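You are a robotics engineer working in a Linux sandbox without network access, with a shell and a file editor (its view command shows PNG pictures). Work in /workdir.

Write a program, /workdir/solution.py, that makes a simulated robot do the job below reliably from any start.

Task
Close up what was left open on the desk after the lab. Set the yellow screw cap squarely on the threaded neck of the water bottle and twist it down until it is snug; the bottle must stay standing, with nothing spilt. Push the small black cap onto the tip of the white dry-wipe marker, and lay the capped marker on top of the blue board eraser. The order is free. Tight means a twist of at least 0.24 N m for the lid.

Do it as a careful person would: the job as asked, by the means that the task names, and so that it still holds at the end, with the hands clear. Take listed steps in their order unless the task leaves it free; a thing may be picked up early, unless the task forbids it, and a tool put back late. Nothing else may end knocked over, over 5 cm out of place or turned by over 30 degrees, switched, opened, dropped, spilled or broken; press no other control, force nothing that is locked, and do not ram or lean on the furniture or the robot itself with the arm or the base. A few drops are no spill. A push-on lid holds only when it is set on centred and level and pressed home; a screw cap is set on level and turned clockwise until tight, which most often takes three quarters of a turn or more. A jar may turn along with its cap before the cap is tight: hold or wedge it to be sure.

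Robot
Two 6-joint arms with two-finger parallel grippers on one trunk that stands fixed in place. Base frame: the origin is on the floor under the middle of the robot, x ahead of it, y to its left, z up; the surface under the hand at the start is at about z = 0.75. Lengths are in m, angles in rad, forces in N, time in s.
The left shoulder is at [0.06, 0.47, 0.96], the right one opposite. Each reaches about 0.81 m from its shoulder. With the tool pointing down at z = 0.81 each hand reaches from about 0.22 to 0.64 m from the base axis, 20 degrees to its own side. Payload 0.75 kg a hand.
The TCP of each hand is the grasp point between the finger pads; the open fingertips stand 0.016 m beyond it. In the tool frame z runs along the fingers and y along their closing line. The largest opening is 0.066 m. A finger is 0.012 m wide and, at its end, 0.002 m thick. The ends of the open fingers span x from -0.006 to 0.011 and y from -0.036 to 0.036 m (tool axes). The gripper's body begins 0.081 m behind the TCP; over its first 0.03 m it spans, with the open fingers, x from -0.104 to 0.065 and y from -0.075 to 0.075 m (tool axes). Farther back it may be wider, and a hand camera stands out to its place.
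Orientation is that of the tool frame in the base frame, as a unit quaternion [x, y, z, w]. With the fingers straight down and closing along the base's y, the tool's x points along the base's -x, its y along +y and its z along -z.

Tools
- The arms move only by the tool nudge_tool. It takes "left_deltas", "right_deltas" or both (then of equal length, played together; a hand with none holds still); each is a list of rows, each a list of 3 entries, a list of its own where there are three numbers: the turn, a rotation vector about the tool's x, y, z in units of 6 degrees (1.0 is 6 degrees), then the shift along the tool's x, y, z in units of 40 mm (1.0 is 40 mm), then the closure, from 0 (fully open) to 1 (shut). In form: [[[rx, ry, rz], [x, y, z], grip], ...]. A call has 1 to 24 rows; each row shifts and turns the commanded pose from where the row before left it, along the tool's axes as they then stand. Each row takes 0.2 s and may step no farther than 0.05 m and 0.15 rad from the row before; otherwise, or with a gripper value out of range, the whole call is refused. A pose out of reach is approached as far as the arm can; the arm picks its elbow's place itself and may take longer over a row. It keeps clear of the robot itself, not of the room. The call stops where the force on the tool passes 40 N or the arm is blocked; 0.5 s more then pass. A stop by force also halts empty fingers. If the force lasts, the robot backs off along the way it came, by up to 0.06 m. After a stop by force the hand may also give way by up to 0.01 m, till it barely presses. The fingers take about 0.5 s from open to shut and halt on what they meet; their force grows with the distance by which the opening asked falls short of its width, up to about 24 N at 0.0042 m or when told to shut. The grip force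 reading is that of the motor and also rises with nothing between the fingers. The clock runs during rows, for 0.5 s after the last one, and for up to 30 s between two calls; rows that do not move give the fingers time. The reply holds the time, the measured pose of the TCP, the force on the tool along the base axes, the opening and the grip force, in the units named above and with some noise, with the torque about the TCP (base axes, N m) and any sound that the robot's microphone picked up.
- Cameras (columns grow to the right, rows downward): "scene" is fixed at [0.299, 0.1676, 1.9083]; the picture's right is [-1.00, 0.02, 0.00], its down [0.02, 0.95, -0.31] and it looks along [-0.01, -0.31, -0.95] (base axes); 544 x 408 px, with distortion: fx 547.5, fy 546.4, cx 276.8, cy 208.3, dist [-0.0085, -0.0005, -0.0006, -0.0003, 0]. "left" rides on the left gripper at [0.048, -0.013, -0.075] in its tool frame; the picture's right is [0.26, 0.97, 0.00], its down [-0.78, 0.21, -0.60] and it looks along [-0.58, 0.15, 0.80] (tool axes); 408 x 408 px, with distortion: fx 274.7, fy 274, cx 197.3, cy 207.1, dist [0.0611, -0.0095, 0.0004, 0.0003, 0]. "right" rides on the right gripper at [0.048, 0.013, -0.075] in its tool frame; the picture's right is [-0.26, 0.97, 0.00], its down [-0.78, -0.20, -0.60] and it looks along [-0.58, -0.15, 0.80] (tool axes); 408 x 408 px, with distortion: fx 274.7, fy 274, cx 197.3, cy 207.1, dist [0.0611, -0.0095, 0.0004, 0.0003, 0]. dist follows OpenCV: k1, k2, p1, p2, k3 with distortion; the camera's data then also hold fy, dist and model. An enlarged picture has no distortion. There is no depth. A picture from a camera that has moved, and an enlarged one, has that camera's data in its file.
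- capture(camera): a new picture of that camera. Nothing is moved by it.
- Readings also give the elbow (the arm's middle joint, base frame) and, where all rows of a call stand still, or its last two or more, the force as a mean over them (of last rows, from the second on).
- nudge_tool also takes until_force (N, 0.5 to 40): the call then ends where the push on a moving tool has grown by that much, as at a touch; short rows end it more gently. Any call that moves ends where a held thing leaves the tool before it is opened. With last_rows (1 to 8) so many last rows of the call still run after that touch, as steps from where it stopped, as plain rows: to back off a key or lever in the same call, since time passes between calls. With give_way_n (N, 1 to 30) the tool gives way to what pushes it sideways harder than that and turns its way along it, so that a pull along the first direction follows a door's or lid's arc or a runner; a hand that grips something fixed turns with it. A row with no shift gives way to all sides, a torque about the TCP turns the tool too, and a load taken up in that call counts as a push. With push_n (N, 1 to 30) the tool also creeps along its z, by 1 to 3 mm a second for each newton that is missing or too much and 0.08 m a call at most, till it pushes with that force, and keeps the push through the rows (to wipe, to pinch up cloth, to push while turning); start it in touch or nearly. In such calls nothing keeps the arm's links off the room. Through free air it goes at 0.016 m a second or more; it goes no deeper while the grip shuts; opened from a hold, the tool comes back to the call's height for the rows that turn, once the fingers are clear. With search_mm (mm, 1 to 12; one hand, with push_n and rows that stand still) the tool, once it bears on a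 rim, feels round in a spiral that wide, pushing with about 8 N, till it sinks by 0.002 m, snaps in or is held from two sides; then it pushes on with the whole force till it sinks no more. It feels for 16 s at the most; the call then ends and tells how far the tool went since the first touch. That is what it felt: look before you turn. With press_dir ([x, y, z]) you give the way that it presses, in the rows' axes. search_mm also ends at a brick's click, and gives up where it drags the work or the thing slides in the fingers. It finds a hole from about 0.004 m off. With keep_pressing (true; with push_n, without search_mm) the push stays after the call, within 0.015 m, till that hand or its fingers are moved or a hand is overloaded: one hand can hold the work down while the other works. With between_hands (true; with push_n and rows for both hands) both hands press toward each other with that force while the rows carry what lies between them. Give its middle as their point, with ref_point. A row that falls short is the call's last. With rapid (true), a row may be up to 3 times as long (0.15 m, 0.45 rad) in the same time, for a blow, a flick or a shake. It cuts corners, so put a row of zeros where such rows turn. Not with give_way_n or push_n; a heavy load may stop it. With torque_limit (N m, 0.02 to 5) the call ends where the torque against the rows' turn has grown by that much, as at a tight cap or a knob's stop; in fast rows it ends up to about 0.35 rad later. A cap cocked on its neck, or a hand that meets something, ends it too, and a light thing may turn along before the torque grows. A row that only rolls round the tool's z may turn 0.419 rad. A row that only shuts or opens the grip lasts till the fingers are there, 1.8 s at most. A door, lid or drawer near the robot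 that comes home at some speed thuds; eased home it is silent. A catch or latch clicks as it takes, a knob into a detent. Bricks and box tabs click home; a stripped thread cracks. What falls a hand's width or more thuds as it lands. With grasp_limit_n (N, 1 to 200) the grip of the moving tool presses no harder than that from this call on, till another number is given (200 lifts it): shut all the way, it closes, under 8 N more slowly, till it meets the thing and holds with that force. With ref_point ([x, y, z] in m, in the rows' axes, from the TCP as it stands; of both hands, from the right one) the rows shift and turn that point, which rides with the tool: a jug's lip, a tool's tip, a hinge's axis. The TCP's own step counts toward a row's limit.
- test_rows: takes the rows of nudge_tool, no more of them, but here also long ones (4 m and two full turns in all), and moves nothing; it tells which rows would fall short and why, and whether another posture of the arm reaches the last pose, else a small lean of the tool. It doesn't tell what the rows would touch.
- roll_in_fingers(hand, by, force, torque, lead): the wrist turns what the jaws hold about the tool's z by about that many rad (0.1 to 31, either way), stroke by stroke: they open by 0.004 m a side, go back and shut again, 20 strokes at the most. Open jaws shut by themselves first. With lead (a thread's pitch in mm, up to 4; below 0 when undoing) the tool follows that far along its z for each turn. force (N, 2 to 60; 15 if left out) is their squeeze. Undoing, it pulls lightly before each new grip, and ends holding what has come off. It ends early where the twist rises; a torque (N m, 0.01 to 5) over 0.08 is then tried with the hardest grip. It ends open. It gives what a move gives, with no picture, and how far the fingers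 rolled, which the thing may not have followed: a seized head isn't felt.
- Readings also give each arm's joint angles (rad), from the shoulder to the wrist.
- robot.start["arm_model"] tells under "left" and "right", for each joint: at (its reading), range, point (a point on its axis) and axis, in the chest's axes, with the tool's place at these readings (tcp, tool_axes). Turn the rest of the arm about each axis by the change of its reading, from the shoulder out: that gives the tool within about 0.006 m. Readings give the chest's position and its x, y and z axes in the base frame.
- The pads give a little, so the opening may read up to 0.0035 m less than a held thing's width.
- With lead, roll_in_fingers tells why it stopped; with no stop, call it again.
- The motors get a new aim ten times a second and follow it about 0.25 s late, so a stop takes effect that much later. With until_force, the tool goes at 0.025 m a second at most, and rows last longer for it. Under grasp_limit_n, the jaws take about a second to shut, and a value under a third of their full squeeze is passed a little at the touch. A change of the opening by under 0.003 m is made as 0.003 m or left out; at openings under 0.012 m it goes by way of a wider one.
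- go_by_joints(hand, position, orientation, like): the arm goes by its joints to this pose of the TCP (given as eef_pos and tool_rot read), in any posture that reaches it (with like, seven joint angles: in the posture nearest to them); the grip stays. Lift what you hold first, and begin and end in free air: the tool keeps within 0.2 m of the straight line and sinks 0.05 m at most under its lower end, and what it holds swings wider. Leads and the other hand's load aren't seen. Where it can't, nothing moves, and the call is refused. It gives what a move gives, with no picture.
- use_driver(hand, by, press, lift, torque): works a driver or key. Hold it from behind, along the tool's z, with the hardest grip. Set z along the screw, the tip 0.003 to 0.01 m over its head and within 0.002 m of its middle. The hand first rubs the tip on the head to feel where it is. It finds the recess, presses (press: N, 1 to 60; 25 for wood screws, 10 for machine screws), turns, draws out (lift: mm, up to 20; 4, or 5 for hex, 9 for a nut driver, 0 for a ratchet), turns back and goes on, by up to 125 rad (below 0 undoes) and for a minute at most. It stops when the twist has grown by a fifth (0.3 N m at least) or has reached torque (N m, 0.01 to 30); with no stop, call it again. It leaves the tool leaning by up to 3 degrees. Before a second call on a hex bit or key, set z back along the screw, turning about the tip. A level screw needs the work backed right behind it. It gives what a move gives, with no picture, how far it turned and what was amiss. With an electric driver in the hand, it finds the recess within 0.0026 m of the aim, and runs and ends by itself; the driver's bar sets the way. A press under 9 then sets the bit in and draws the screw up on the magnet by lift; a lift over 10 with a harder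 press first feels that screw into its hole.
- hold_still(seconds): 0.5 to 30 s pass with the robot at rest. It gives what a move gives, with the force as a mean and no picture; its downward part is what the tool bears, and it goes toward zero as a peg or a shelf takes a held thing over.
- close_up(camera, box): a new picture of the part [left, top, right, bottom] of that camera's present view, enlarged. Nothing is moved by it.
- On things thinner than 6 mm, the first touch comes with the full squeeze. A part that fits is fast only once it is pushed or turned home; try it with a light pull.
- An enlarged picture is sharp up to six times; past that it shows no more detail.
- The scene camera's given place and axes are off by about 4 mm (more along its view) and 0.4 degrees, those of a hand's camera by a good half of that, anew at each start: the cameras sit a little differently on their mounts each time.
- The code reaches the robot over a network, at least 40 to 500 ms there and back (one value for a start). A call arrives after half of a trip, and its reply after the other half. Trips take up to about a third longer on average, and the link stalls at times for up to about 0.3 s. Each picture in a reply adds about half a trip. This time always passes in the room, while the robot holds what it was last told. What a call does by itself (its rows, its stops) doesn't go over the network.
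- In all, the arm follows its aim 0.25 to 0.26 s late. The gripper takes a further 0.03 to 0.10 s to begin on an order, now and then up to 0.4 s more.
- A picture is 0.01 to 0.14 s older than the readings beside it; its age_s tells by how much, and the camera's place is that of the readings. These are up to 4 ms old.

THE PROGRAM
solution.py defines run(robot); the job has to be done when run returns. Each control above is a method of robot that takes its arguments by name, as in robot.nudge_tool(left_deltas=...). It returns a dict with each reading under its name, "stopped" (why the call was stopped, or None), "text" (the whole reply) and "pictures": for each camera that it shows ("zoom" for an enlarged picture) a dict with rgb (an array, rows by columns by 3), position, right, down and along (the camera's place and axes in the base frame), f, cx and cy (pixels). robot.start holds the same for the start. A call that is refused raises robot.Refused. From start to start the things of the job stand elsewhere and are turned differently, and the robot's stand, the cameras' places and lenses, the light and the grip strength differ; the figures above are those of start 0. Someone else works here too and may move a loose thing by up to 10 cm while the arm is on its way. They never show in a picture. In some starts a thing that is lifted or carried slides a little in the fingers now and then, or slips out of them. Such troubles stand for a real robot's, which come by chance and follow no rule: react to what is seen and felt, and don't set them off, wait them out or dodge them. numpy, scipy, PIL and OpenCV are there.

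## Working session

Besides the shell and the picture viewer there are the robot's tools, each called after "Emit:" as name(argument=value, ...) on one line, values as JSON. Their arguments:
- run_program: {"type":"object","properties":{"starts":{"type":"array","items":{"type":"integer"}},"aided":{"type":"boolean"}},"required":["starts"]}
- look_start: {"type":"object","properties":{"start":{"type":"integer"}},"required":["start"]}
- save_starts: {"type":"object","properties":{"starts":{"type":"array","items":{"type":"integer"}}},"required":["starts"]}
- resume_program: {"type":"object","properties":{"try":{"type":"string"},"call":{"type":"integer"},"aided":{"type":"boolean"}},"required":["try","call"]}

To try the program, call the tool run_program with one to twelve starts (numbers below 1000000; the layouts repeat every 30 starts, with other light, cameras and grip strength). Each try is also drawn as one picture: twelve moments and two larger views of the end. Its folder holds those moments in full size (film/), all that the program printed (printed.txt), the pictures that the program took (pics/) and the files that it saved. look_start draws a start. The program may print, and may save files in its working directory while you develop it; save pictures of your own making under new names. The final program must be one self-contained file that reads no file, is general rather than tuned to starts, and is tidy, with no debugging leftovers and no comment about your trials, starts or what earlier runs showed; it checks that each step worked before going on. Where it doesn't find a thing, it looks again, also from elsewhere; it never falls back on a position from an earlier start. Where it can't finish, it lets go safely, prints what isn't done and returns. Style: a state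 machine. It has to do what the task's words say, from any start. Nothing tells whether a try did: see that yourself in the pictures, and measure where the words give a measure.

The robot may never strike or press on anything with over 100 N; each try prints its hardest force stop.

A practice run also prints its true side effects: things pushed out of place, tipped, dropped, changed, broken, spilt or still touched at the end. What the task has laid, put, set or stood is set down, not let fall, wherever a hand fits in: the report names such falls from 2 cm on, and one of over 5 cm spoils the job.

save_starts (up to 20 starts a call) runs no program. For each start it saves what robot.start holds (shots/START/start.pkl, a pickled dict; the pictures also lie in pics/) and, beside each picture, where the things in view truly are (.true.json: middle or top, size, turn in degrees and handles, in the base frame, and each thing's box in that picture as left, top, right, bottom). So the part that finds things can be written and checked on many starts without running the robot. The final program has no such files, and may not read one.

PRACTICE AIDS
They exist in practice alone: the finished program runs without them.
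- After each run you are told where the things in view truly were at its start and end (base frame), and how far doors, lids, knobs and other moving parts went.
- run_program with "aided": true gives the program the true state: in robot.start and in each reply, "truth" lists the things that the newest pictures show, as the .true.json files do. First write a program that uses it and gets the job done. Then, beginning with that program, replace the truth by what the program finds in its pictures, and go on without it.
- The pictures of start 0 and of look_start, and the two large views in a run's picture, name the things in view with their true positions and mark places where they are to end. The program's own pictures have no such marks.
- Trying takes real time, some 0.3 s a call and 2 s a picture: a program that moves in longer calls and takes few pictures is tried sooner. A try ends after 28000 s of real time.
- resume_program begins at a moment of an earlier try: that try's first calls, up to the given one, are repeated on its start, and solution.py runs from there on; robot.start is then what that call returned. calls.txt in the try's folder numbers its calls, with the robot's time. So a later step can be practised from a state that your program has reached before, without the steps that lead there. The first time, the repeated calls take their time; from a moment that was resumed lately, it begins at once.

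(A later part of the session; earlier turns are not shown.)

```bash
cd /workdir; ls; ls src dev runs; cat src/a_geometry.py
```

```text
dev
pics
runs
shots
solution.py
src
start0
dev:
__pycache__
build.sh
core.py
dims.py
fing0.py
fing1.py
fing2.py
fit0.py
fr.py
fr2.py
grip0.py
kin.py
lib.py
look.py
m0.png
m12.png
m18.png
m24.png
m6.png
mont.py
o.png
ortho0.py
reg0.py
reg1.py
tab.py
tab2.py
vis.py

runs:
003_start3
004_start3
004_start8
005_start37

src:
a_geometry.py
b_vision.py
c_arm.py
import cv2
import numpy as np
from scipy.optimize import least_squares
from scipy.spatial.transform import Rotation

MM = 0.001
DEG = np.pi / 180
DESK_Z = 0.75
UP = np.array([0.0, 0.0, 1.0])


class Setback(Exception):
    """A step did not work; the state machine looks again and decides anew."""


# ------------------------------------------------------------------ geometry

def unit(v):
    return np.asarray(v, float) / np.linalg.norm(v)


def flat(v):
    return np.array([v[0], v[1], 0.0])


def heading(angle):
    return np.array([np.cos(angle), np.sin(angle), 0.0])


def azimuth(v):
    return float(np.arctan2(v[1], v[0]))


def wrap(angle):
    return (angle + np.pi) % (2 * np.pi) - np.pi


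def angle_between(a, b):
    return float(np.arctan2(np.linalg.norm(np.cross(a, b)), np.dot(a, b)))


def rot_x(a):
    c, s = np.cos(a), np.sin(a)
    return np.array([[1, 0, 0], [0, c, -s], [0, s, c]])


def rot_y(a):
    c, s = np.cos(a), np.sin(a)
    return np.array([[c, 0, s], [0, 1, 0], [-s, 0, c]])


def rot_z(a):
    c, s = np.cos(a), np.sin(a)
    return np.array([[c, -s, 0], [s, c, 0], [0, 0, 1]])


def turn(vector):
    return cv2.Rodrigues(np.array(vector, float))[0]


def turn_of(matrix):
    return Rotation.from_matrix(matrix).as_rotvec()


def swing(a, b):
    """The least turn that takes direction a to direction b."""
    axis = np.cross(a, b)
    if np.linalg.norm(axis) < 1e-9:
        axis = np.cross(a, np.eye(3)[np.argmin(np.abs(a))])
    return turn(unit(axis) * angle_between(a, b))


def pointing(yaw, lean=0.0, roll=0.0):
    """Tool axes: fingers down, the camera looking toward `yaw`, then leant that way and rolled."""
    return rot_z(yaw) @ rot_y(-lean) @ np.diag([-1.0, 1.0, -1.0]) @ rot_z(roll)


class Pose:
    def __init__(self, p=(0, 0, 0), R=np.eye(3)):
        self.p, self.R = np.array(p, float), np.array(R, float)

    def __matmul__(self, other):
        return Pose(self.p + self.R @ other.p, self.R @ other.R)

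    def inverse(self):
        return Pose(-self.R.T @ self.p, self.R.T)

    def place(self, points):
        return np.asarray(points) @ self.R.T + self.p

    def local(self, points):
        return (np.asarray(points) - self.p) @ self.R

    def moved(self, shift, rotation=(0, 0, 0)):
        """Shifted, and turned about its own origin, along the outer frame's axes."""
        return Pose(self.p + shift, turn(rotation) @ self.R)

    def gap_to(self, other):
        return np.r_[other.p - self.p, turn_of(other.R @ self.R.T)]

    def toward(self, other, share):
        gap = self.gap_to(other) * share
        return self.moved(gap[:3], gap[3:])

    @property
    def axis(self):
        return self.R[:, 2]


# ---------------------------------------------------------------- kinematics

UPPER_ARM = np.array([0.05955, 0.0, 0.3])
FOREARM, HAND = 0.3, 0.1998
JOINT_LOW = np.array([-3.05, -1.81, 0.04, -3.05, -1.83, -3.05])
JOINT_HIGH = np.array([3.05, 1.22, 3.10, 3.05, 2.19, 3.05])


def chain(shoulder, q):
    """The tool's pose, and a point on each joint's axis with that axis."""
    upper = rot_z(q[0]) @ rot_y(q[1])
    elbow = shoulder + upper @ UPPER_ARM
    fore = upper @ rot_y(q[2] - np.pi / 2)
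    wrist = elbow + FOREARM * fore[:, 0]
    hand = fore @ rot_x(q[3]) @ rot_y(q[4])
    tool = Pose(wrist + HAND * hand[:, 0], hand @ rot_x(q[5]) @ rot_y(np.pi / 2))
    points = np.array([shoulder, shoulder, elbow, wrist, wrist, wrist])
    axes = np.array([UP, upper[:, 1], upper[:, 1], fore[:, 0], hand[:, 1], hand[:, 0]])
    return tool, points, axes


def jacobian(shoulder, q):
    tool, points, axes = chain(shoulder, q)
    return np.hstack([np.cross(axes, tool.p - points), axes]).T


def joints_for(shoulder, tool, near=None):
    """Elbow-up joint angles for a tool pose, or None where it is out of reach."""
    w = tool.p - HAND * tool.axis - shoulder
    upper, bend = np.linalg.norm(UPPER_ARM), np.arctan2(UPPER_ARM[0], UPPER_ARM[2])
    cosine = (w @ w - upper ** 2 - FOREARM ** 2) / (2 * upper * FOREARM)
    if abs(cosine) >= 1:
        return None
    elbow = np.arccos(cosine)
    lift = np.arctan2(np.hypot(w[0], w[1]), w[2]) - np.arctan2(
        FOREARM * np.sin(elbow), upper + FOREARM * cosine)
    arm = [azimuth(w), lift - bend, elbow + bend]
    m = (rot_z(arm[0]) @ rot_y(lift + elbow - np.pi / 2)).T @ tool.R @ rot_y(-np.pi / 2)
    roll, pitch = np.arctan2(m[1, 0], -m[2, 0]), np.arccos(np.clip(m[0, 0], -1, 1))
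    twist = np.arctan2(m[0, 1], m[0, 2])
    wrists = np.array([[roll, pitch, twist], [wrap(roll + np.pi), -pitch, wrap(twist + np.pi)]])
    distance = np.abs(wrists[:, 0] - (0.0 if near is None else near[3]))
    return np.r_[arm, wrists[np.argmin(distance)]]
```

```bash
cd /workdir; cat src/b_vision.py
```

```text
# ------------------------------------------------------------------ pictures

class View:
    """An undistorted picture with the pose of its camera."""

    def __init__(self, picture):
        self.K = np.array([[picture["f"], 0, picture["cx"]],
                           [0, picture.get("fy", picture["f"]), picture["cy"]], [0, 0, 1.0]])
        self.rgb = np.ascontiguousarray(picture["rgb"])
        self.size = self.rgb.shape[1::-1]
        if "dist" in picture:
            maps = cv2.initUndistortRectifyMap(self.K, np.array(picture["dist"], float), None,
                                               self.K, self.size, cv2.CV_32FC1)
            self.rgb = cv2.remap(self.rgb, *maps, cv2.INTER_CUBIC)
        axes = np.array([picture["right"], picture["down"], picture["along"]]).T
        self.pose = Pose(picture["position"], Rotation.from_matrix(axes).as_matrix())
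        self.hidden = np.zeros(self.size[::-1], bool)

    def project(self, points):
        d = self.pose.local(points) @ self.K.T
        return d[..., :2] / np.maximum(d[..., 2:], 1e-4)

    def rays(self, pixels):
        pixels = np.asarray(pixels, float)
        straight = np.concatenate([pixels, np.ones_like(pixels[..., :1])], -1)
        return straight @ np.linalg.inv(self.K).T @ self.pose.R.T

    def on_level(self, pixels, z=DESK_Z):
        d = self.rays(pixels)
        return self.pose.p + d * (z - self.pose.p[2]) / np.minimum(d[..., 2:], -1e-6)

    def homography(self, z=DESK_Z):
        x, y, height = self.pose.p
        return self.K @ self.pose.R.T @ np.array([[1, 0, -x], [0, 1, -y], [0, 0, z - height]])

    def pixels(self):
        return np.stack(np.meshgrid(np.arange(self.size[0]), np.arange(self.size[1])), -1)

    def pixel_size(self, point):
        return self.pose.local(point)[2] / self.K[0, 0]

    def shows(self, points, margin=3):
        u = np.round(self.project(np.atleast_2d(points))).astype(int)
        inside = np.all((u >= margin) & (u < np.array(self.size) - margin), -1)
        inside[inside] = ~self.hidden[u[inside, 1], u[inside, 0]]
        return inside

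    def hide(self, points, margin):
        """Marks the outline of a convex part as hiding what lies behind it."""
        points = points[self.pose.local(points)[:, 2] > 5 * MM]
        if len(points) >= 3:
            hull = cv2.convexHull(np.clip(self.project(points), -2e4, 2e4).astype(np.int32))
            mask = cv2.fillConvexPoly(np.zeros(self.hidden.shape, np.uint8), hull, 1)
            self.hidden |= grow(mask, 2 * margin + 1)


def shrink(mask, n):
    return cv2.erode(mask.astype(np.uint8), np.ones((n, n), np.uint8), borderValue=0) > 0


def grow(mask, n):
    return cv2.dilate(mask.astype(np.uint8), np.ones((n, n), np.uint8)) > 0


def blur(image, sigma, mask=None):
    if mask is None:
        return cv2.GaussianBlur(image, (0, 0), sigma)
    weight = mask.astype(np.float32)
    return blur(image * weight, sigma) / (blur(weight, sigma) + 1e-4)


def channels(rgb):
    return np.moveaxis(np.asarray(rgb, np.float32), -1, 0)


def is_wood(rgb):
    r, g, b = channels(blur(rgb, 1.0))
    return (r > 60) & (r - b > 0.13 * r) & (r > 1.04 * g) & (b > 0.3 * r)


def lightness(rgb):
    return np.log(np.maximum(np.asarray(rgb, np.float32) @ np.float32([0.2, 0.45, 0.35]), 0) + 10)


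def grain(shade, mask):
    detail = blur(shade, 0.8, mask) - blur(shade, 4.0, mask)
    contrast = np.sqrt(blur(detail * detail, 12, mask) + 0.004 ** 2)
    return np.clip(detail / contrast, -2.5, 2.5) * mask


class DeskMap:
    """The desk top's wood grain seen from above. It tells where a hand camera truly is."""

    CELL, ORIGIN, SIZE = 0.5 * MM, np.array([0.05, -0.7]), (1800, 2000)

    def __init__(self):
        self.to_metres = np.array([[self.CELL, 0, self.ORIGIN[0]],
                                   [0, self.CELL, self.ORIGIN[1]], [0, 0, 1]])
        self.shade = np.zeros(self.SIZE[::-1], np.float32)
        self.wood = np.zeros(self.SIZE[::-1], bool)

    def add(self, view):
        """Fills in the wood that this view shows and the map lacks."""
        warp = view.homography() @ self.to_metres
        rays = view.rays(view.pixels())
        sharp = (DESK_Z - view.pose.p[2]) / np.minimum(rays[..., 2], -1e-6) < 1.6 * MM * view.K[0, 0]
        usable = shrink(is_wood(view.rgb) & ~view.hidden & sharp, 5).astype(np.uint8)
        wood = cv2.warpPerspective(usable, warp, self.SIZE, flags=cv2.WARP_INVERSE_MAP) > 0
        shade = cv2.warpPerspective(lightness(view.rgb), warp, self.SIZE,
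                                    flags=cv2.INTER_CUBIC | cv2.WARP_INVERSE_MAP)
        coarse = blur(shade[::4, ::4].copy(), 5, wood[::4, ::4])
        new = wood & ~self.wood
        self.shade[new] = (shade - cv2.resize(coarse, self.SIZE))[new]
        self.wood |= wood

    def expected(self, view):
        """The grain as this view should show it, and where it is known."""
        warp = view.homography() @ self.to_metres
        triple = np.array([[3, 0, 1], [0, 3, 1], [0, 0, 1.0]])
        large = cv2.warpPerspective(self.shade, triple @ warp, (3 * view.size[0], 3 * view.size[1]))
        shade = cv2.resize(large, view.size, interpolation=cv2.INTER_AREA)
        known = cv2.warpPerspective(self.wood.astype(np.uint8), warp, view.size,
                                    flags=cv2.INTER_NEAREST) > 0
        rays = view.rays(view.pixels())
        known &= rays[..., 2] < -0.25 * np.linalg.norm(rays, axis=-1)
        return grain(shade, known), known

    def match_patches(self, view, seen, wood, reach, half=18, step=14):
        """Moves the view's pose to where most patches of grain agree; gives their number."""
        expected = np.pad(self.expected(view)[0], reach)
        cover = cv2.blur(wood.astype(np.float32), (2 * half + 1,) * 2)
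        pairs = []
        for y in range(half, view.size[1] - half, step):
            for x in range(half, view.size[0] - half, step):
                if cover[y, x] < 0.85:
                    continue
                patch = seen[y - half:y + half + 1, x - half:x + half + 1]
                window = expected[y - half:y + half + 2 * reach + 1, x - half:x + half + 2 * reach + 1]
                score = cv2.matchTemplate(window, patch, cv2.TM_CCORR) / ((patch * patch).sum() + 1)
                row, column = np.unravel_index(score.argmax(), score.shape)
                if score[row, column] > 0.35:
                    pairs.append((x, y, x + column - reach, y + row - reach))
        if len(pairs) < 12:
            return 0
        pairs = np.array(pairs, float)
        pixels, points = pairs[:, :2].copy(), view.on_level(pairs[:, 2:])
        found, _, _, agreeing = cv2.solvePnPRansac(
            points, pixels, view.K, None, iterationsCount=1500, reprojectionError=2.0,
            confidence=0.9999, flags=cv2.SOLVEPNP_AP3P)
        if not found or len(agreeing) < 10:
            return 0
        pixels, points, start = pixels[agreeing.ravel()], points[agreeing.ravel()], view.pose

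        def misfit(x):
            view.pose = start.moved(x[:3], x[3:])
            return np.r_[(view.project(points) - pixels).ravel(), x[:3] / 0.01, x[3:] / 0.05]

        misfit(least_squares(misfit, np.zeros(6)).x)
        return len(agreeing)

    def align(self, view, seen, wood):
        """Polishes the view's pose pixel by pixel; gives its covariance, or None on a poor match."""
        local = view.rays(view.pixels()) @ view.pose.R
        seen_slope = np.gradient(seen)
        for _ in range(6):
            expected, known = self.expected(view)
            use = shrink(known & wood, 3)
            if use.sum() < 5000:
                return None
            likeness = blur(expected * seen, 8, use) / np.sqrt(
                blur(expected ** 2, 8, use) * blur(seen ** 2, 8, use) + 1e-6)
            x, y = local[use, 0], local[use, 1]
            nearness = local[use] @ view.pose.R[2] / (DESK_Z - view.pose.p[2])
            zero = np.zeros_like(x)
            across = np.stack([nearness, zero, -x * nearness, -x * y, 1 + x * x, -y], -1)
            along = np.stack([zero, nearness, -y * nearness, -1 - y * y, x * y, x], -1)
            first, second = (view.K[0, 0] * (gx[use, None] * across + gy[use, None] * along)
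                             for gy, gx in (np.gradient(expected), seen_slope))
            weight = np.clip(likeness[use, None], 0, 1) ** 3
            normal = (first * weight).T @ second
            normal = (normal + normal.T) / 2
            if np.linalg.eigvalsh(normal)[0] <= 0:
                return None
            step = np.linalg.solve(normal, ((first + second) / 2 * weight).T @ (seen - expected)[use])
            view.pose = view.pose.moved(view.pose.R @ step[:3], view.pose.R @ step[3:])
            if np.abs(step).max() < 1e-4:
                break
        good = likeness[use] > 0.6
        if good.mean() < 0.45 or good.sum() < 4000:
            return None
        axes = np.kron(np.eye(2), view.pose.R)
        return 10 * axes @ np.linalg.inv(normal) @ axes.T

    def locate(self, view):
        """Corrects the view's pose in place; gives its covariance, or None and leaves the pose."""
        wood = shrink(is_wood(view.rgb) & ~view.hidden, 7)
        seen, guess = grain(lightness(view.rgb), wood), view.pose
        for reaches in ((6,), (45, 6)):
            if all(self.match_patches(view, seen, wood, reach) for reach in reaches):
                covariance = self.align(view, seen, wood)
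                if covariance is not None:
                    return covariance
            view.pose = guess
        return None


# ----------------------------------------------------------- fitting outlines

def yellowness(rgb):
    r, g, b = channels(rgb)
    return (np.minimum(r, 1.25 * g) - b - 1.5 * np.maximum(r - 1.25 * g, 0)) / (r + b + 30)


def blueness(rgb):
    r, _, b = channels(rgb)
    return (b - r) / (r + b + 30)


def whiteness(rgb):
    r, _, b = channels(rgb)
    return 0.5 * np.log(np.maximum(b, 0) + 10) - np.abs(r - b) / (r + b + 30) * 2


def blackness(rgb):
    return -0.5 * np.log(np.maximum(channels(rgb)[0], 0) + 15)


def ring(radius, z, n=48):
    a = np.linspace(0, 2 * np.pi, n, endpoint=False)
    return np.stack([radius * np.cos(a), radius * np.sin(a), np.full(n, z)], -1)


def turned(*profile):
    """Points on a round body about z, from (radius, z) pairs in millimetres."""
    return np.vstack([ring(r * MM, z * MM) for r, z in profile])


def outline(view, pose, body, spacing=2.5):
    """Points of a convex body that lie on its outline in the view, with the outward normals."""
    pixels = view.project(pose.place(body))
    order = cv2.convexHull(pixels.astype(np.float32), returnPoints=False).ravel()
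    order = np.r_[order, order[0]]
    sides = np.diff(pixels[order], axis=0)
    lengths = np.linalg.norm(sides, axis=1) + 1e-9
    ends = np.cumsum(lengths)
    at = np.linspace(0, ends[-1], int(np.clip(ends[-1] / spacing, 24, 220)), endpoint=False)
    side = np.searchsorted(ends, at, side="right")
    share = (1 - (ends[side] - at) / lengths[side])[:, None]
    points = body[order[side]] * (1 - share) + body[order[side + 1]] * share
    normals = np.stack([sides[side, 1], -sides[side, 0]], -1) / lengths[side, None]
    outward = np.sum(normals * (pixels[order[side]] - pixels.mean(0)), 1) > 0
    return points, np.where(outward[:, None], normals, -normals)


def find_edges(view, pixels, normals, score, reach, least):
    """How far along each normal the score falls off; NaN where it shows no such edge."""
    steps = np.arange(-2 * reach - 7, 2 * reach + 8) / 2
    at = (pixels[:, None] + normals[:, None] * steps[:, None]).astype(np.float32)
    colours = cv2.remap(view.rgb.astype(np.float32), at[..., 0], at[..., 1], cv2.INTER_LINEAR)
    blocked = cv2.remap(view.hidden.astype(np.uint8), at[..., 0], at[..., 1], cv2.INTER_NEAREST,
                        borderValue=1)
    value = score(colours)
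    fall = (value[:, 2:-12] + value[:, 4:-10] - value[:, 10:-4] - value[:, 12:-2]) / 2
    fall[grow_along(blocked, 9)[:, 7:-7]] = 0
    best = np.argmax(fall * np.exp(-0.5 * (steps[7:-7] / (1.2 * reach + 1)) ** 2), axis=1)
    rows = np.arange(len(best))
    window = colours[rows[:, None], best[:, None] + np.arange(1, 14)]
    inner, outer = window[:, :2].mean(1), window[:, -2:].mean(1)
    contrast = inner - outer
    share = np.einsum("nkc,nc->nk", window - outer[:, None], contrast) / (
        np.sum(contrast ** 2, 1, keepdims=True) + 1)
    offset = steps[best + 7] + (np.clip(share, 0, 1).sum(1) - 6.5) / 2
    return np.where(fall[rows, best] > least, offset, np.nan)


def grow_along(mask, n):
    return cv2.dilate(mask.astype(np.uint8), np.ones((1, n), np.uint8)) > 0


class Fit:
    """A fitted pose, the share of the outline in sight, and the share of that which agreed."""

    def __init__(self, pose, in_sight=0.0, agreed=0.0):
        self.pose, self.in_sight, self.agreed = pose, in_sight, agreed

    def holds(self, in_sight=0.5, agreed=0.6):
        return self.in_sight >= in_sight and self.agreed >= agreed


def fit_outline(views, parts, pose_of, spread, search):
    """Fits the pose `pose_of(x)` so that the parts' outlines lie on edges in the views.

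    A part is (body, score, least fall, filter of its outline's points); `spread` tells how far
    each x may be from zero and `search` how far, in metres, an edge may be from its place.
    """
    x = np.zeros(len(spread))
    for search_share in (1.0, 0.5, 0.25, 0.0, 0.0):
        pose, found, total, in_sight = pose_of(x), [], 0, 0
        for view in views:
            if view.pose.local(pose.p)[2] < 0.02:
                continue
            size = view.pixel_size(pose.p)
            reach = int(np.clip(search * search_share / size, 2, 40))
            for body, score, least, keep in parts:
                points, normals = outline(view, pose, body)
                if keep is not None:
                    points, normals = points[keep(points)], normals[keep(points)]
                total += len(points)
                shown = view.shows(pose.place(points)) if len(points) else np.zeros(0, bool)
                if not shown.any():
                    continue
                points, normals = points[shown], normals[shown]
                pixels = view.project(pose.place(points))
                offset = find_edges(view, pixels, normals, score, reach, least)
                ok = ~np.isnan(offset)
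                in_sight += len(points)
                found.append((view, points[ok], normals[ok], pixels[ok] + normals[ok] * offset[ok, None],
                              max(0.5, 0.25 * MM / size)))
        if sum(len(entry[1]) for entry in found) < 8:
            return Fit(pose)

        def distances(y):
            placed = pose_of(y)
            return np.concatenate([np.sum((v.project(placed.place(p)) - e) * n, 1) / noise
                                   for v, p, n, e, noise in found])

        softness = 1 + 6 * search_share

        def misfit(y):
            d = distances(y)
            return np.r_[np.sign(d) * softness * np.sqrt(np.log1p((d / softness) ** 2)), y / spread]

        x = least_squares(misfit, x, x_scale=spread, max_nfev=25).x
    return Fit(pose_of(x), in_sight / total, float(np.sum(np.abs(distances(x)) < 2.2)) / in_sight)
```

```bash
cd /workdir; cat src/c_arm.py; cat dev/lib.py; cat dev/build.sh; nproc; free -g
```

```text
# ---------------------------------------------------------------------- arms

FULL_OPENING = 0.066
FINGERTIP = 0.016
CAMERA_SEAT = {
    "left": Pose([0.048, -0.013, -0.075], [[0.2566, -0.7762, -0.5759], [0.9665, 0.2061, 0.1529],
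                                           [0.0, -0.5958, 0.8031]]),
    "right": Pose([0.048, 0.013, -0.075], [[-0.2566, -0.7762, -0.5759], [0.9665, -0.2061, -0.1529],
                                           [0.0, -0.5958, 0.8031]]),
}


def finger_shape(side, opening):
    """Corner points of one finger in the tool frame."""
    sections = ((16, -1.3, 8.8, 0, 2), (-10, -9, 17, 2, 13), (-46, -28, 33, 5, 26), (-72, -20, 22, 5, 26))
    return np.array([[x * MM, side * (opening / 2 + y * MM), z * MM]
                     for z, x0, x1, y0, y1 in sections for x in (x0, x1) for y in (y0, y1)])


class ArmModel:
    """Learns from located pictures where the tool truly is for given joint readings.

    The unknowns are the frame's shift and turn, the joints' zero errors, their sag under the
    arm's weight, and a small error of the tool frame.
    """

    SPREAD = np.r_[[0.008] * 3, [0.008] * 3, [0.015] * 3, [0.04] * 3, 0.002, 0.002, 0.02, 0.02,
                   [0.001] * 3, [0.005] * 3]
    NOISE = np.diag(np.r_[[0.35 * MM] * 3, [0.1 * DEG] * 3] ** 2)

    def __init__(self, shoulder):
        self.shoulder = shoulder
        self.x, self.covariance = np.zeros(len(self.SPREAD)), np.diag(self.SPREAD ** 2)
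        self.last_q, self.last_rest = np.zeros(6), np.zeros(6)

    def smooth(self, q, x):
        tool, points, axes = chain(self.shoulder, q)
        masses = np.array([(points[1] + points[2]) / 2, (points[2] + points[3]) / 2,
                           points[3] + 0.08 * tool.axis])
        true_q = q + x[6:12]
        for joint, first, give in zip((1, 2, 3, 4), (0, 1, 2, 2), x[12:16]):
            lever = (masses[first:] - points[joint]).sum(0)
            true_q[joint] += give * 8.0 * (lever[0] * axes[joint, 1] - lever[1] * axes[joint, 0])
        pose = chain(self.shoulder, true_q)[0] @ Pose(x[16:19], turn(x[19:22]))
        middle, frame_turn = np.array([0.4, -0.2, DESK_Z]), turn(x[3:6])
        return Pose(middle + x[:3] + frame_turn @ (pose.p - middle), frame_turn @ pose.R)

    def tool(self, q):
        rest = self.last_rest * np.exp(-np.sum((q - self.last_q) ** 2) / 0.6 ** 2)
        return self.smooth(q, self.x).moved(rest[:3], rest[3:])

    def joints(self, tool, near=None):
        """The joint readings at which the tool truly stands at this pose, or None."""
        q = joints_for(self.shoulder, tool, near)
        if q is None:
            return None
        for _ in range(6):
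            gap = self.tool(q).gap_to(tool)
            if np.abs(gap).max() < 1e-4:
                break
            q = q + damped_step(jacobian(self.shoulder, q), gap, 0.004)
        return q

    def learn(self, q, tool, covariance):
        """Takes in a measured tool pose, unless it contradicts all that is known."""
        expected = self.smooth(q, self.x)
        slopes = np.array([expected.gap_to(self.smooth(q, self.x + 1e-4 * e)) / 1e-4
                           for e in np.eye(len(self.x))]).T
        spread = slopes @ self.covariance @ slopes.T + self.NOISE + covariance
        surprise = expected.gap_to(tool)
        if surprise @ np.linalg.solve(spread + 60 * self.NOISE, surprise) > 40:
            return False
        gain = self.covariance @ slopes.T @ np.linalg.inv(spread)
        self.x = self.x + gain @ surprise
        self.covariance = self.covariance - gain @ slopes @ self.covariance
        rest = self.smooth(q, self.x).gap_to(tool)
        self.last_q, self.last_rest = q, 4 * self.NOISE @ np.linalg.solve(4 * self.NOISE + covariance, rest)
        return True


def damped_step(slopes, gap, damping):
    weight = np.r_[1, 1, 1, 0.2, 0.2, 0.2]
    a = slopes * weight[:, None]
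    return np.linalg.solve(a.T @ a + damping ** 2 * np.eye(6), a.T @ (gap * weight))


class Arm:
    """One arm, moved in true coordinates, with its joints' friction made up for."""

    LEAD = np.array([[-2, -30, -11, -8, -11, -9], [2, 2, 8, 8, 1, 4]]) * 1e-3
    STIFFNESS = np.array([400.0, 250.0, 250.0, 60.0, 60.0, 30.0])

    def __init__(self, robot, side, desk):
        self.robot, self.side, self.desk = robot, side, desk
        start, model = robot.start, robot.start["arm_model"][side]
        self.shoulder = np.array(start["chest position"]).round(2) + model["point"][1]
        self.signs = np.ones(6) if model["axis"][0][2] > 0 else np.array([-1, 1, 1, -1, 1, -1.0])
        self.model = ArmModel(self.shoulder)
        self.camera = CAMERA_SEAT[side]
        self.lead = self.LEAD.copy()
        self.closure = 0.0
        self.read(start)
        self.command = self.q.copy()
        self.sent = chain(self.shoulder, self.q)[0]
        self.load = np.zeros(6)

    def read(self, reply):
        self.reply = reply
        rough = np.array(reply[self.side + "_joint angles"])[[0, 1, 3, 4, 5, 6]] * self.signs
        self.measured = Pose(reply[self.side + "_eef_pos"],
                             Rotation.from_quat(reply[self.side + "_tool_rot"]).as_matrix())
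        gap = chain(self.shoulder, rough)[0].gap_to(self.measured)
        self.q = rough + damped_step(jacobian(self.shoulder, rough), gap, 0.04)
        self.opening = reply[self.side + "_width"]
        self.force = np.array(reply[self.side + "_force"])

    @property
    def pose(self):
        return self.model.tool(self.q)

    def reset_command(self):
        self.command, self.sent, self.load = self.q.copy(), self.measured, np.zeros(6)

    def rows_to(self, commands):
        rows = []
        for q in commands:
            goal = chain(self.shoulder, q)[0]
            gap = self.sent.gap_to(goal)
            count = int(max(np.linalg.norm(gap[:3]) / 0.048, np.linalg.norm(gap[3:]) / 0.145)) + 1
            for left in range(count, 0, -1):
                following = self.sent.toward(goal, 1 / left)
                step = self.sent.inverse() @ following
                rows.append([(turn_of(step.R) / (6 * DEG)).tolist(), (step.p / 0.04).tolist(), self.closure])
                self.sent = following
            self.command = q
        return rows

    def still(self, count):
        return [[[0, 0, 0], [0, 0, 0], self.closure]] * count

    def play(self, rows, **options):
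        """Plays rows; tells whether they all ran."""
        for first in range(0, len(rows), 24):
            reply = self.robot.nudge_tool(**{self.side + "_deltas": rows[first:first + 24]}, **options)
            self.read(reply)
            if reply["stopped"] or "out of reach" in reply["text"]:
                self.reset_command()
                return False
        return True

    def commands_along(self, path, push=None):
        """Commands that make the joints follow `path` in spite of friction, bearing on with `push`."""
        offset, previous, ways, commands = self.command - self.q - self.load, self.q, np.zeros(6), []
        start_load = self.load
        self.load = np.zeros(6) if push is None else \
            jacobian(self.shoulder, path[-1])[:3].T @ push / self.STIFFNESS
        least = np.array([0.6, 0.8, 1.0, 3.0, 2.0, 3.0]) * 1e-3
        for index, q in enumerate(path):
            way = np.where(np.abs(q - previous) > least, np.sign(q - previous), 0)
            previous, ways = np.where(way != 0, q, previous), np.where(way != 0, way, ways)
            resting = np.clip(offset, self.lead[0] + 2 * least, np.maximum(self.lead[1] - 2 * least,
                                                                           self.lead[0] + 2 * least))
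            offset = np.where(ways > 0, self.lead[1], np.where(ways < 0, self.lead[0], resting))
            share = (index + 1) / len(path)
            commands.append(previous + offset + start_load + share * (self.load - start_load))
        return commands, ways

    def follow(self, path, push=None, learn=True, **options):
        """Moves through joint angles, and learns the friction from where the joints come to rest."""
        before = self.q
        commands, ways = self.commands_along(path, push)
        if not self.play(self.rows_to(commands) + self.still(1), **options):
            return False
        if learn and push is None:
            for joint in np.flatnonzero(ways):
                side = int(ways[joint] > 0)
                lead = self.command[joint] - self.q[joint]
                if abs(self.q[joint] - before[joint]) < 0.3 * min(abs(path[-1][joint] - before[joint]), 0.01):
                    lead += 0.002 * ways[joint]
                self.lead[side, joint] = np.clip(lead, self.LEAD[side, joint] - 0.025,
                                                 self.LEAD[side, joint] + 0.025)
        return True

    def line(self, goal, step=0.03, start=None, near=None):
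        """Joint angles along the straight way to a tool pose."""
        start, q = start or self.pose, self.q if near is None else near
        gap, path = start.gap_to(goal), []
        count = int(max(np.linalg.norm(gap[:3]) / step, np.linalg.norm(gap[3:]) / (4 * step))) + 1
        for index in range(count):
            q = self.model.joints(start.toward(goal, (index + 1) / count), q)
            if q is None or np.any(q < JOINT_LOW + 0.03) or np.any(q > JOINT_HIGH - 0.03):
                raise Setback(f"the {self.side} arm cannot reach a pose")
            path.append(q)
        return path

    def move(self, goal, step=0.03, **options):
        return self.follow(self.line(goal, step), **options)

    def settle(self, goal, within=0.6 * MM, tries=6):
        """Corrects the pose until the tool stands within so much of the goal."""
        for _ in range(tries):
            gap = self.pose.gap_to(goal)
            if np.linalg.norm(gap[:3]) < within and np.linalg.norm(gap[3:]) < max(within / 0.06, 0.5 * DEG):
                return True
            self.move(goal, 0.01)
        return False

    def grip(self, opening, limit=200):
        self.closure = float(np.clip(1 - opening / FULL_OPENING, 0, 1))
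        self.play(self.still(3), grasp_limit_n=limit)

    def picture(self, around=None, width=None):
        """A picture of this hand's camera, placed by the model; enlarged around a point if given."""
        whole = self.robot.start["pictures"][self.side]
        size = np.array(whole["rgb"].shape[1::-1])
        box, camera = np.r_[0, 0, size], self.pose @ self.camera
        if around is not None:
            x, y, z = camera.local(around)
            half = np.clip(whole["f"] * width / 2 / max(z, 0.02), size[0] / 12, size[0] / 2)
            middle = np.clip(np.array([x, y]) / max(z, 0.02) * whole["f"] + [whole["cx"], whole["cy"]],
                             half, size - half)
            box = np.r_[middle - half, middle + half]
        view = View(self.robot.close_up(camera=self.side, box=[int(v) for v in box])["pictures"]["zoom"])
        view.pose = camera
        return view

    def hide_fingers(self, view):
        tool = view.pose @ self.camera.inverse()
        for side in (-1, 1):
            view.hide(tool.place(finger_shape(side, self.opening)), int(1 + view.K[0, 0] / 200))

    def look(self, around=None, width=None):
        """Takes a picture. A whole picture also finds the hand's true pose on the desk map."""
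        view = self.picture(around, width)
        self.hide_fingers(view)
        if around is None:
            covariance = self.desk.locate(view)
            view.located = covariance is not None and self.take_in(view, covariance)
            if not view.located:
                view.pose = self.pose @ self.camera
        return view

    def take_in(self, view, covariance):
        tool = view.pose @ self.camera.inverse()
        lever = np.eye(6)
        lever[:3, 3:] = np.cross(tool.p - view.pose.p, np.eye(3))
        return self.model.learn(self.q, tool, lever @ covariance @ lever.T)

    def seat_camera(self):
        """Finds how the camera truly sits on the hand, from the open fingertips in its picture."""
        view, nominal = self.picture(), CAMERA_SEAT[self.side]
        view.pose = nominal
        far = np.sign(-nominal.p[1])
        parts = []
        for side, (inner, outer) in ((far, (-4.6, 14.4)), (-far, (-3.0, 17.0))):
            corners = [(-1.2, 16), (8.8, 16), (outer, 0), (inner, 0)]
            body = np.array([[x * MM, side * self.opening / 2, z * MM] for x, z in corners])
            parts.append((body, blackness, 0.12, lambda points: points[:, 2] > 2 * MM))
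        fit = fit_outline([view], parts, lambda x: Pose(x[:3], turn(x[3:])),
                          np.r_[[4 * MM] * 3, [0.1 * DEG] * 3], 7 * MM)
        if fit.holds(0.9, 0.6):
            self.camera = fit.pose.inverse() @ nominal
        return fit


import numpy as np, pickle, cv2
from scipy.spatial.transform import Rotation as Rot
class Rec:
    """logs all calls"""
    def __init__(s,robot):
        s.r=robot; s.start=robot.start; s.log=[('start',{},robot.start)]; s.Refused=robot.Refused
    def __getattr__(s,n):
        f=getattr(s.r,n)
        def g(**k):
            r=f(**k); s.log.append((n,k,r)); return r
        return g
    def save(s): pickle.dump(s.log,open('log.pkl','wb'))
def proj(c,P):
    d=np.asarray(P)-c['position']; z=d@c['along']; x=d@c['right']/z; y=d@c['down']/z
    k=c.get('dist',np.zeros(5)); r2=x*x+y*y; s=1+k[0]*r2+k[1]*r2*r2
    return np.stack([c['cx']+c['f']*x*s,c['cy']+c.get('fy',c['f'])*y*s],-1)
def rows_to(p0,R0,p1,R1,g,step=0.03,rstep=0.12):
    rv=Rot.from_matrix(R0.T@R1).as_rotvec()
    n=int(max(1,np.ceil(np.linalg.norm(p1-p0)/step),np.ceil(np.linalg.norm(rv)/rstep)))
    rows=[];R=R0.copy()
    for i in range(n):
        rows.append([[float(v) for v in rv/n/np.radians(6)],[float(v) for v in R.T@((p1-p0)/n)/0.04],g])
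        R=R@Rot.from_rotvec(rv/n).as_matrix()
    return rows
def down(yaw,tilt=0,roll=0):
    return Rot.from_euler('z',yaw,degrees=True).as_matrix()@Rot.from_euler('y',-tilt,degrees=True).as_matrix()@np.diag([-1.,1,-1])@Rot.from_euler('z',roll,degrees=True).as_matrix()
class Arm:
    def __init__(s,robot,h):
        s.r=robot;s.h=h;s.p=np.array(robot.start[h+'_eef_pos']);s.R=Rot.from_quat(robot.start[h+'_tool_rot']).as_matrix();s.g=0.0
    def go(s,p=None,R=None,step=0.03,rstep=0.12,quiet=False,**k):
        p=s.p if p is None else np.array(p,float); R=s.R if R is None else R
        rows=rows_to(s.p,s.R,p,R,s.g,step,rstep)
        for i in range(0,len(rows),24):
            r=s.r.nudge_tool(**{s.h+'_deltas':rows[i:i+24]},**k)
            if r['stopped']: print('STOP',r['stopped']); break
        s.p,s.R=p,R
        if not quiet: s.show(r)
        return r
    def show(s,r):
        h=s.h
        print(h,'t',r['time'],'cmd',np.round(s.p,4),'err mm',np.round((np.array(r[h+'_eef_pos'])-s.p)*1000,1),'deg',np.round(Rot.from_matrix(Rot.from_quat(r[h+'_tool_rot']).as_matrix()@s.R.T).as_rotvec(degrees=True),1),'F',r[h+'_force'],'T',r[h+'_wrist_torque'],'w',r[h+'_width'],r[h+'_finger_force'],'q',r[h+'_joint angles'])
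        ex=[l for l in r['text'].split('\n') if not l.startswith(('left_','right_','chest','time','left joints','right joints'))]
        if ex: print('   ',ex)
def tiles(robot,zoom=3):
    c=robot.start['pictures']['scene']
    P=np.array([[x,y,0.75] for x,y in((0.17,-0.17),(0.51,0.15),(0.78,-0.12),(0.5,-0.45),(0.17,-0.5))])
    u=proj(c,P); lo=np.maximum(u.min(0),0); hi=np.minimum(u.max(0),[544,408]); w=np.array([544,408])/zoom
    n=np.ceil((hi-lo)/(w-8)).astype(int)
    for i in range(n[0]):
        for j in range(n[1]):
            a=lo+(hi-lo-w)*np.array([i/max(n[0]-1,1),j/max(n[1]-1,1)]); a=np.clip(a,0,np.array([544,408])-w)
            robot.close_up(camera='scene',box=[int(a[0]),int(a[1]),int(a[0]+w[0]),int(a[1]+w[1])])
#!/bin/bash
cat /workdir/src/[a-z]_*.py > /workdir/dev/core.py
2
               total        used        free      shared  buff/cache   available
Mem:               3           0           3           0           0           3
Swap:              0           0           0
```

```bash
cd /workdir; cat solution.py; cat shots/3/pics/000_scene.true.json | head -c 3000; ls runs/004_start3 runs/004_start3/pics | head -60
```

```text
import sys; sys.path.insert(0,'/workdir/dev')
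from lib import *
import io, contextlib
def run(robot):
    robot=Rec(robot)
    try:
        with open('out.txt','w') as f, contextlib.redirect_stdout(f): go(robot)
    finally: robot.save()
def go(robot):
    A=Arm(robot,'right')
    c=robot.start['pictures']['scene']
    def shot(back=0.1,h=110):
        u=proj(c,A.p-back*A.R[:,2]); u=np.clip(u,h,np.array([544,408])-h)
        robot.close_up(camera='scene',box=[int(u[0]-h),int(u[1]-h),int(u[0]+h),int(u[1]+h)])
    def gj(p,R):
        r=robot.go_by_joints(hand='right',position=[float(v) for v in p],orientation=[float(v) for v in Rot.from_matrix(R).as_quat()])
        A.p,A.R=np.array(p,float),R; A.show(r)
    A.go([0.35,-0.2,1.12],down(45,20))
    gj([0.42,-0.06,1.1],down(48,90)); shot(0.12)
    A.go(None,down(48,90,90)); shot(0.12)
    A.go(None,down(48,90,165)); shot(0.12)
    A.g=1.0; A.go(None,down(48,90,0)); shot(0.04,60)
    A.g=0.0
    gj([0.4,-0.1,1.15],down(48,90)); shot(0.3,170)
    gj([0.4,-0.1,1.25],down(48,170)); shot(0.1)
    gj([0.4,-0.1,1.15],down(48,90))
    gj([0.383,-0.128,1.0],down(45))
    gj([0.383,-0.128,0.85],down(45))
    for d in ([0,0,0],[2,0,0],[2,0,0],[-2,0,0],[-2,0,0],[0,0,3],[0,0,3],[0,0,3],[0,0,-3],[0,0,-3]):
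        gj(A.p+np.array(d)/1000,A.R)
    A.go()
    for g in (0,0.3,0.5,0.7,0.9,1.0):
        A.g=g; A.go(); robot.close_up(camera='right',box=[0,0,408,408])
{"time_s": 0.0, "things": [{"name": "dry-wipe marker", "centre": [0.541, -0.073, 0.758], "size": [0.017, 0.017, 0.122], "yaw": -45.0, "tilt": 90, "foot_top_z": [0.747, 0.77], "box": [347, 196, 365, 238]}, {"name": "board eraser", "centre": [0.385, -0.257, 0.764], "size": [0.11, 0.045, 0.028], "yaw": 37.0, "tilt": 0, "foot_top_z": [0.75, 0.778], "box": [379, 276, 412, 330]}, {"name": "water bottle", "centre": [0.289, -0.38, 0.856], "size": [0.064, 0.064, 0.213], "yaw": -81.0, "tilt": 0, "foot_top_z": [0.75, 0.963], "box": [412, 303, 469, 395]}, {"name": "microphone mute key", "centre": [0.264, -0.54, 0.925], "handles": [[0.264, -0.54, 0.926]], "moves": "slides", "axis": [0.0, 0.0, -1.0], "now": -0.0, "shut_open": [0.0, 0.002]}, {"name": "microphone head", "centre": [0.264, -0.54, 0.87], "handles": [[0.264, -0.54, 0.895]], "moves": "turns", "axis": [-0.71, -0.71, 0.0], "pivot": [0.264, -0.54, 0.842], "now": -0.0, "shut_open": [0.0, 35.0], "box": [529, 397, 553, 408]}, {"name": "lid", "centre": [0.24, -0.311, 0.756], "size": [0.032, 0.032, 0.013], "yaw": -45.0, "tilt": 0, "foot_top_z": [0.75, 0.763], "box": [373, 366, 392, 386]}, {"name": "kit leaflet", "centre": [0.386, -0.443, 0.751], "corners": [[0.406, -0.354, 0.75], [0.296, -0.453, 0.75], [0.366, -0.531, 0.751], [0.476, -0.432, 0.75]], "top_z": 0.752, "own_corners": [[0.296, -0.453, 0.75], [0.366, -0.531, 0.751], [0.476, -0.432, 0.75], [0.406, -0.354, 0.75]], "lies_open": 1.0, "box": [450, 320, 521, 399]}, {"name": "desk microphone", "centre": [0.264, -0.54, 0.8], "size": [0.078, 0.078, 0.1], "yaw": -45.0, "tilt": 0, "foot_top_z": [0.75, 0.85], "box": [519, 396, 530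, 402]}, {"name": "monitor screen", "centre": [0.565, -0.657, 1.033], "handles": [[0.556, -0.648, 1.21]], "moves": "turns", "axis": [0.71, 0.71, 0.0], "pivot": [0.605, -0.697, 1.025], "now": -0.0, "shut_open": [0.0, 15.0]}, {"name": "phone home key", "centre": [0.503, -0.433, 0.761], "handles": [[0.503, -0.433, 0.762]], "moves": "slides", "axis": [0.0, 0.0, -1.0], "now": -0.0, "shut_open": [0.0, 0.002], "box": [503, 304, 509, 309]}, {"name": "microphone cord", "centre": [0.398, -0.617, 0.781], "corners": [[0.509, -0.707, 0.802], [0.314, -0.557, 0.767], [0.288, -0.564, 0.856], [0.509, -0.707, 0.802]], "top_z": 0.856}, {"name": "marker cap", "centre": [0.383, -0.128, 0.767], "size": [0.022, 0.019, 0.034], "yaw": -45.0, "tilt": 0, "foot_top_z": [0.75, 0.784], "box": [332, 260, 344, 278]}, {"name": "pen", "centre": [0.534, -0.489, 0.765], "size": [0.142, 0.012, 0.01], "yaw": -42.0, "tilt": 0, "foot_top_z": [0.76, 0.771], "box": [506, 310, 520, 316]}, {"name": "white bottle cap", "centre": [0.301, -0.654, 0.76], "size": [0.041, 0.04, 0.02], "yaw": -45.0, "tilt": 0, "foot_top_z": [0.75, 0.77]}, {"name": "mobile phone", "centre": [0.55, -0.479, 0.755], "size": [0.156, 0.076, 0.01], "yaw": -45.0, "tilt": 0, "foot_top_z": [0.75, 0.76], "box": [492, 289, 520, 326]}]}runs/004_start3:
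calls.txt
film
film.png
log.pkl
pics
printed.txt
reg.pkl
solution.py

runs/004_start3/pics:
000_left.json
000_left.png
000_right.json
000_right.png
000_scene.json
000_scene.png
002_zoom.json
002_zoom.png
003_zoom.json
003_zoom.png
004_zoom.json
004_zoom.png
005_zoom.json
005_zoom.png
008_right.json
008_right.png
010_right.json
010_right.png
012_right.json
012_right.png
014_right.json
014_right.png
015_zoom.json
015_zoom.png
038_right.json
038_right.png
042_right.json
042_right.png
044_right.json
044_right.png
047_right.json
047_right.png
049_right.json
049_right.png
051_right.json
051_right.png
054_right.json
054_right.png
056_right.json
056_right.png
058_right.json
058_right.png
060_right.json
060_right.png
063_right.json
063_right.png
066_right.json
066_right.png
068_right.json
```

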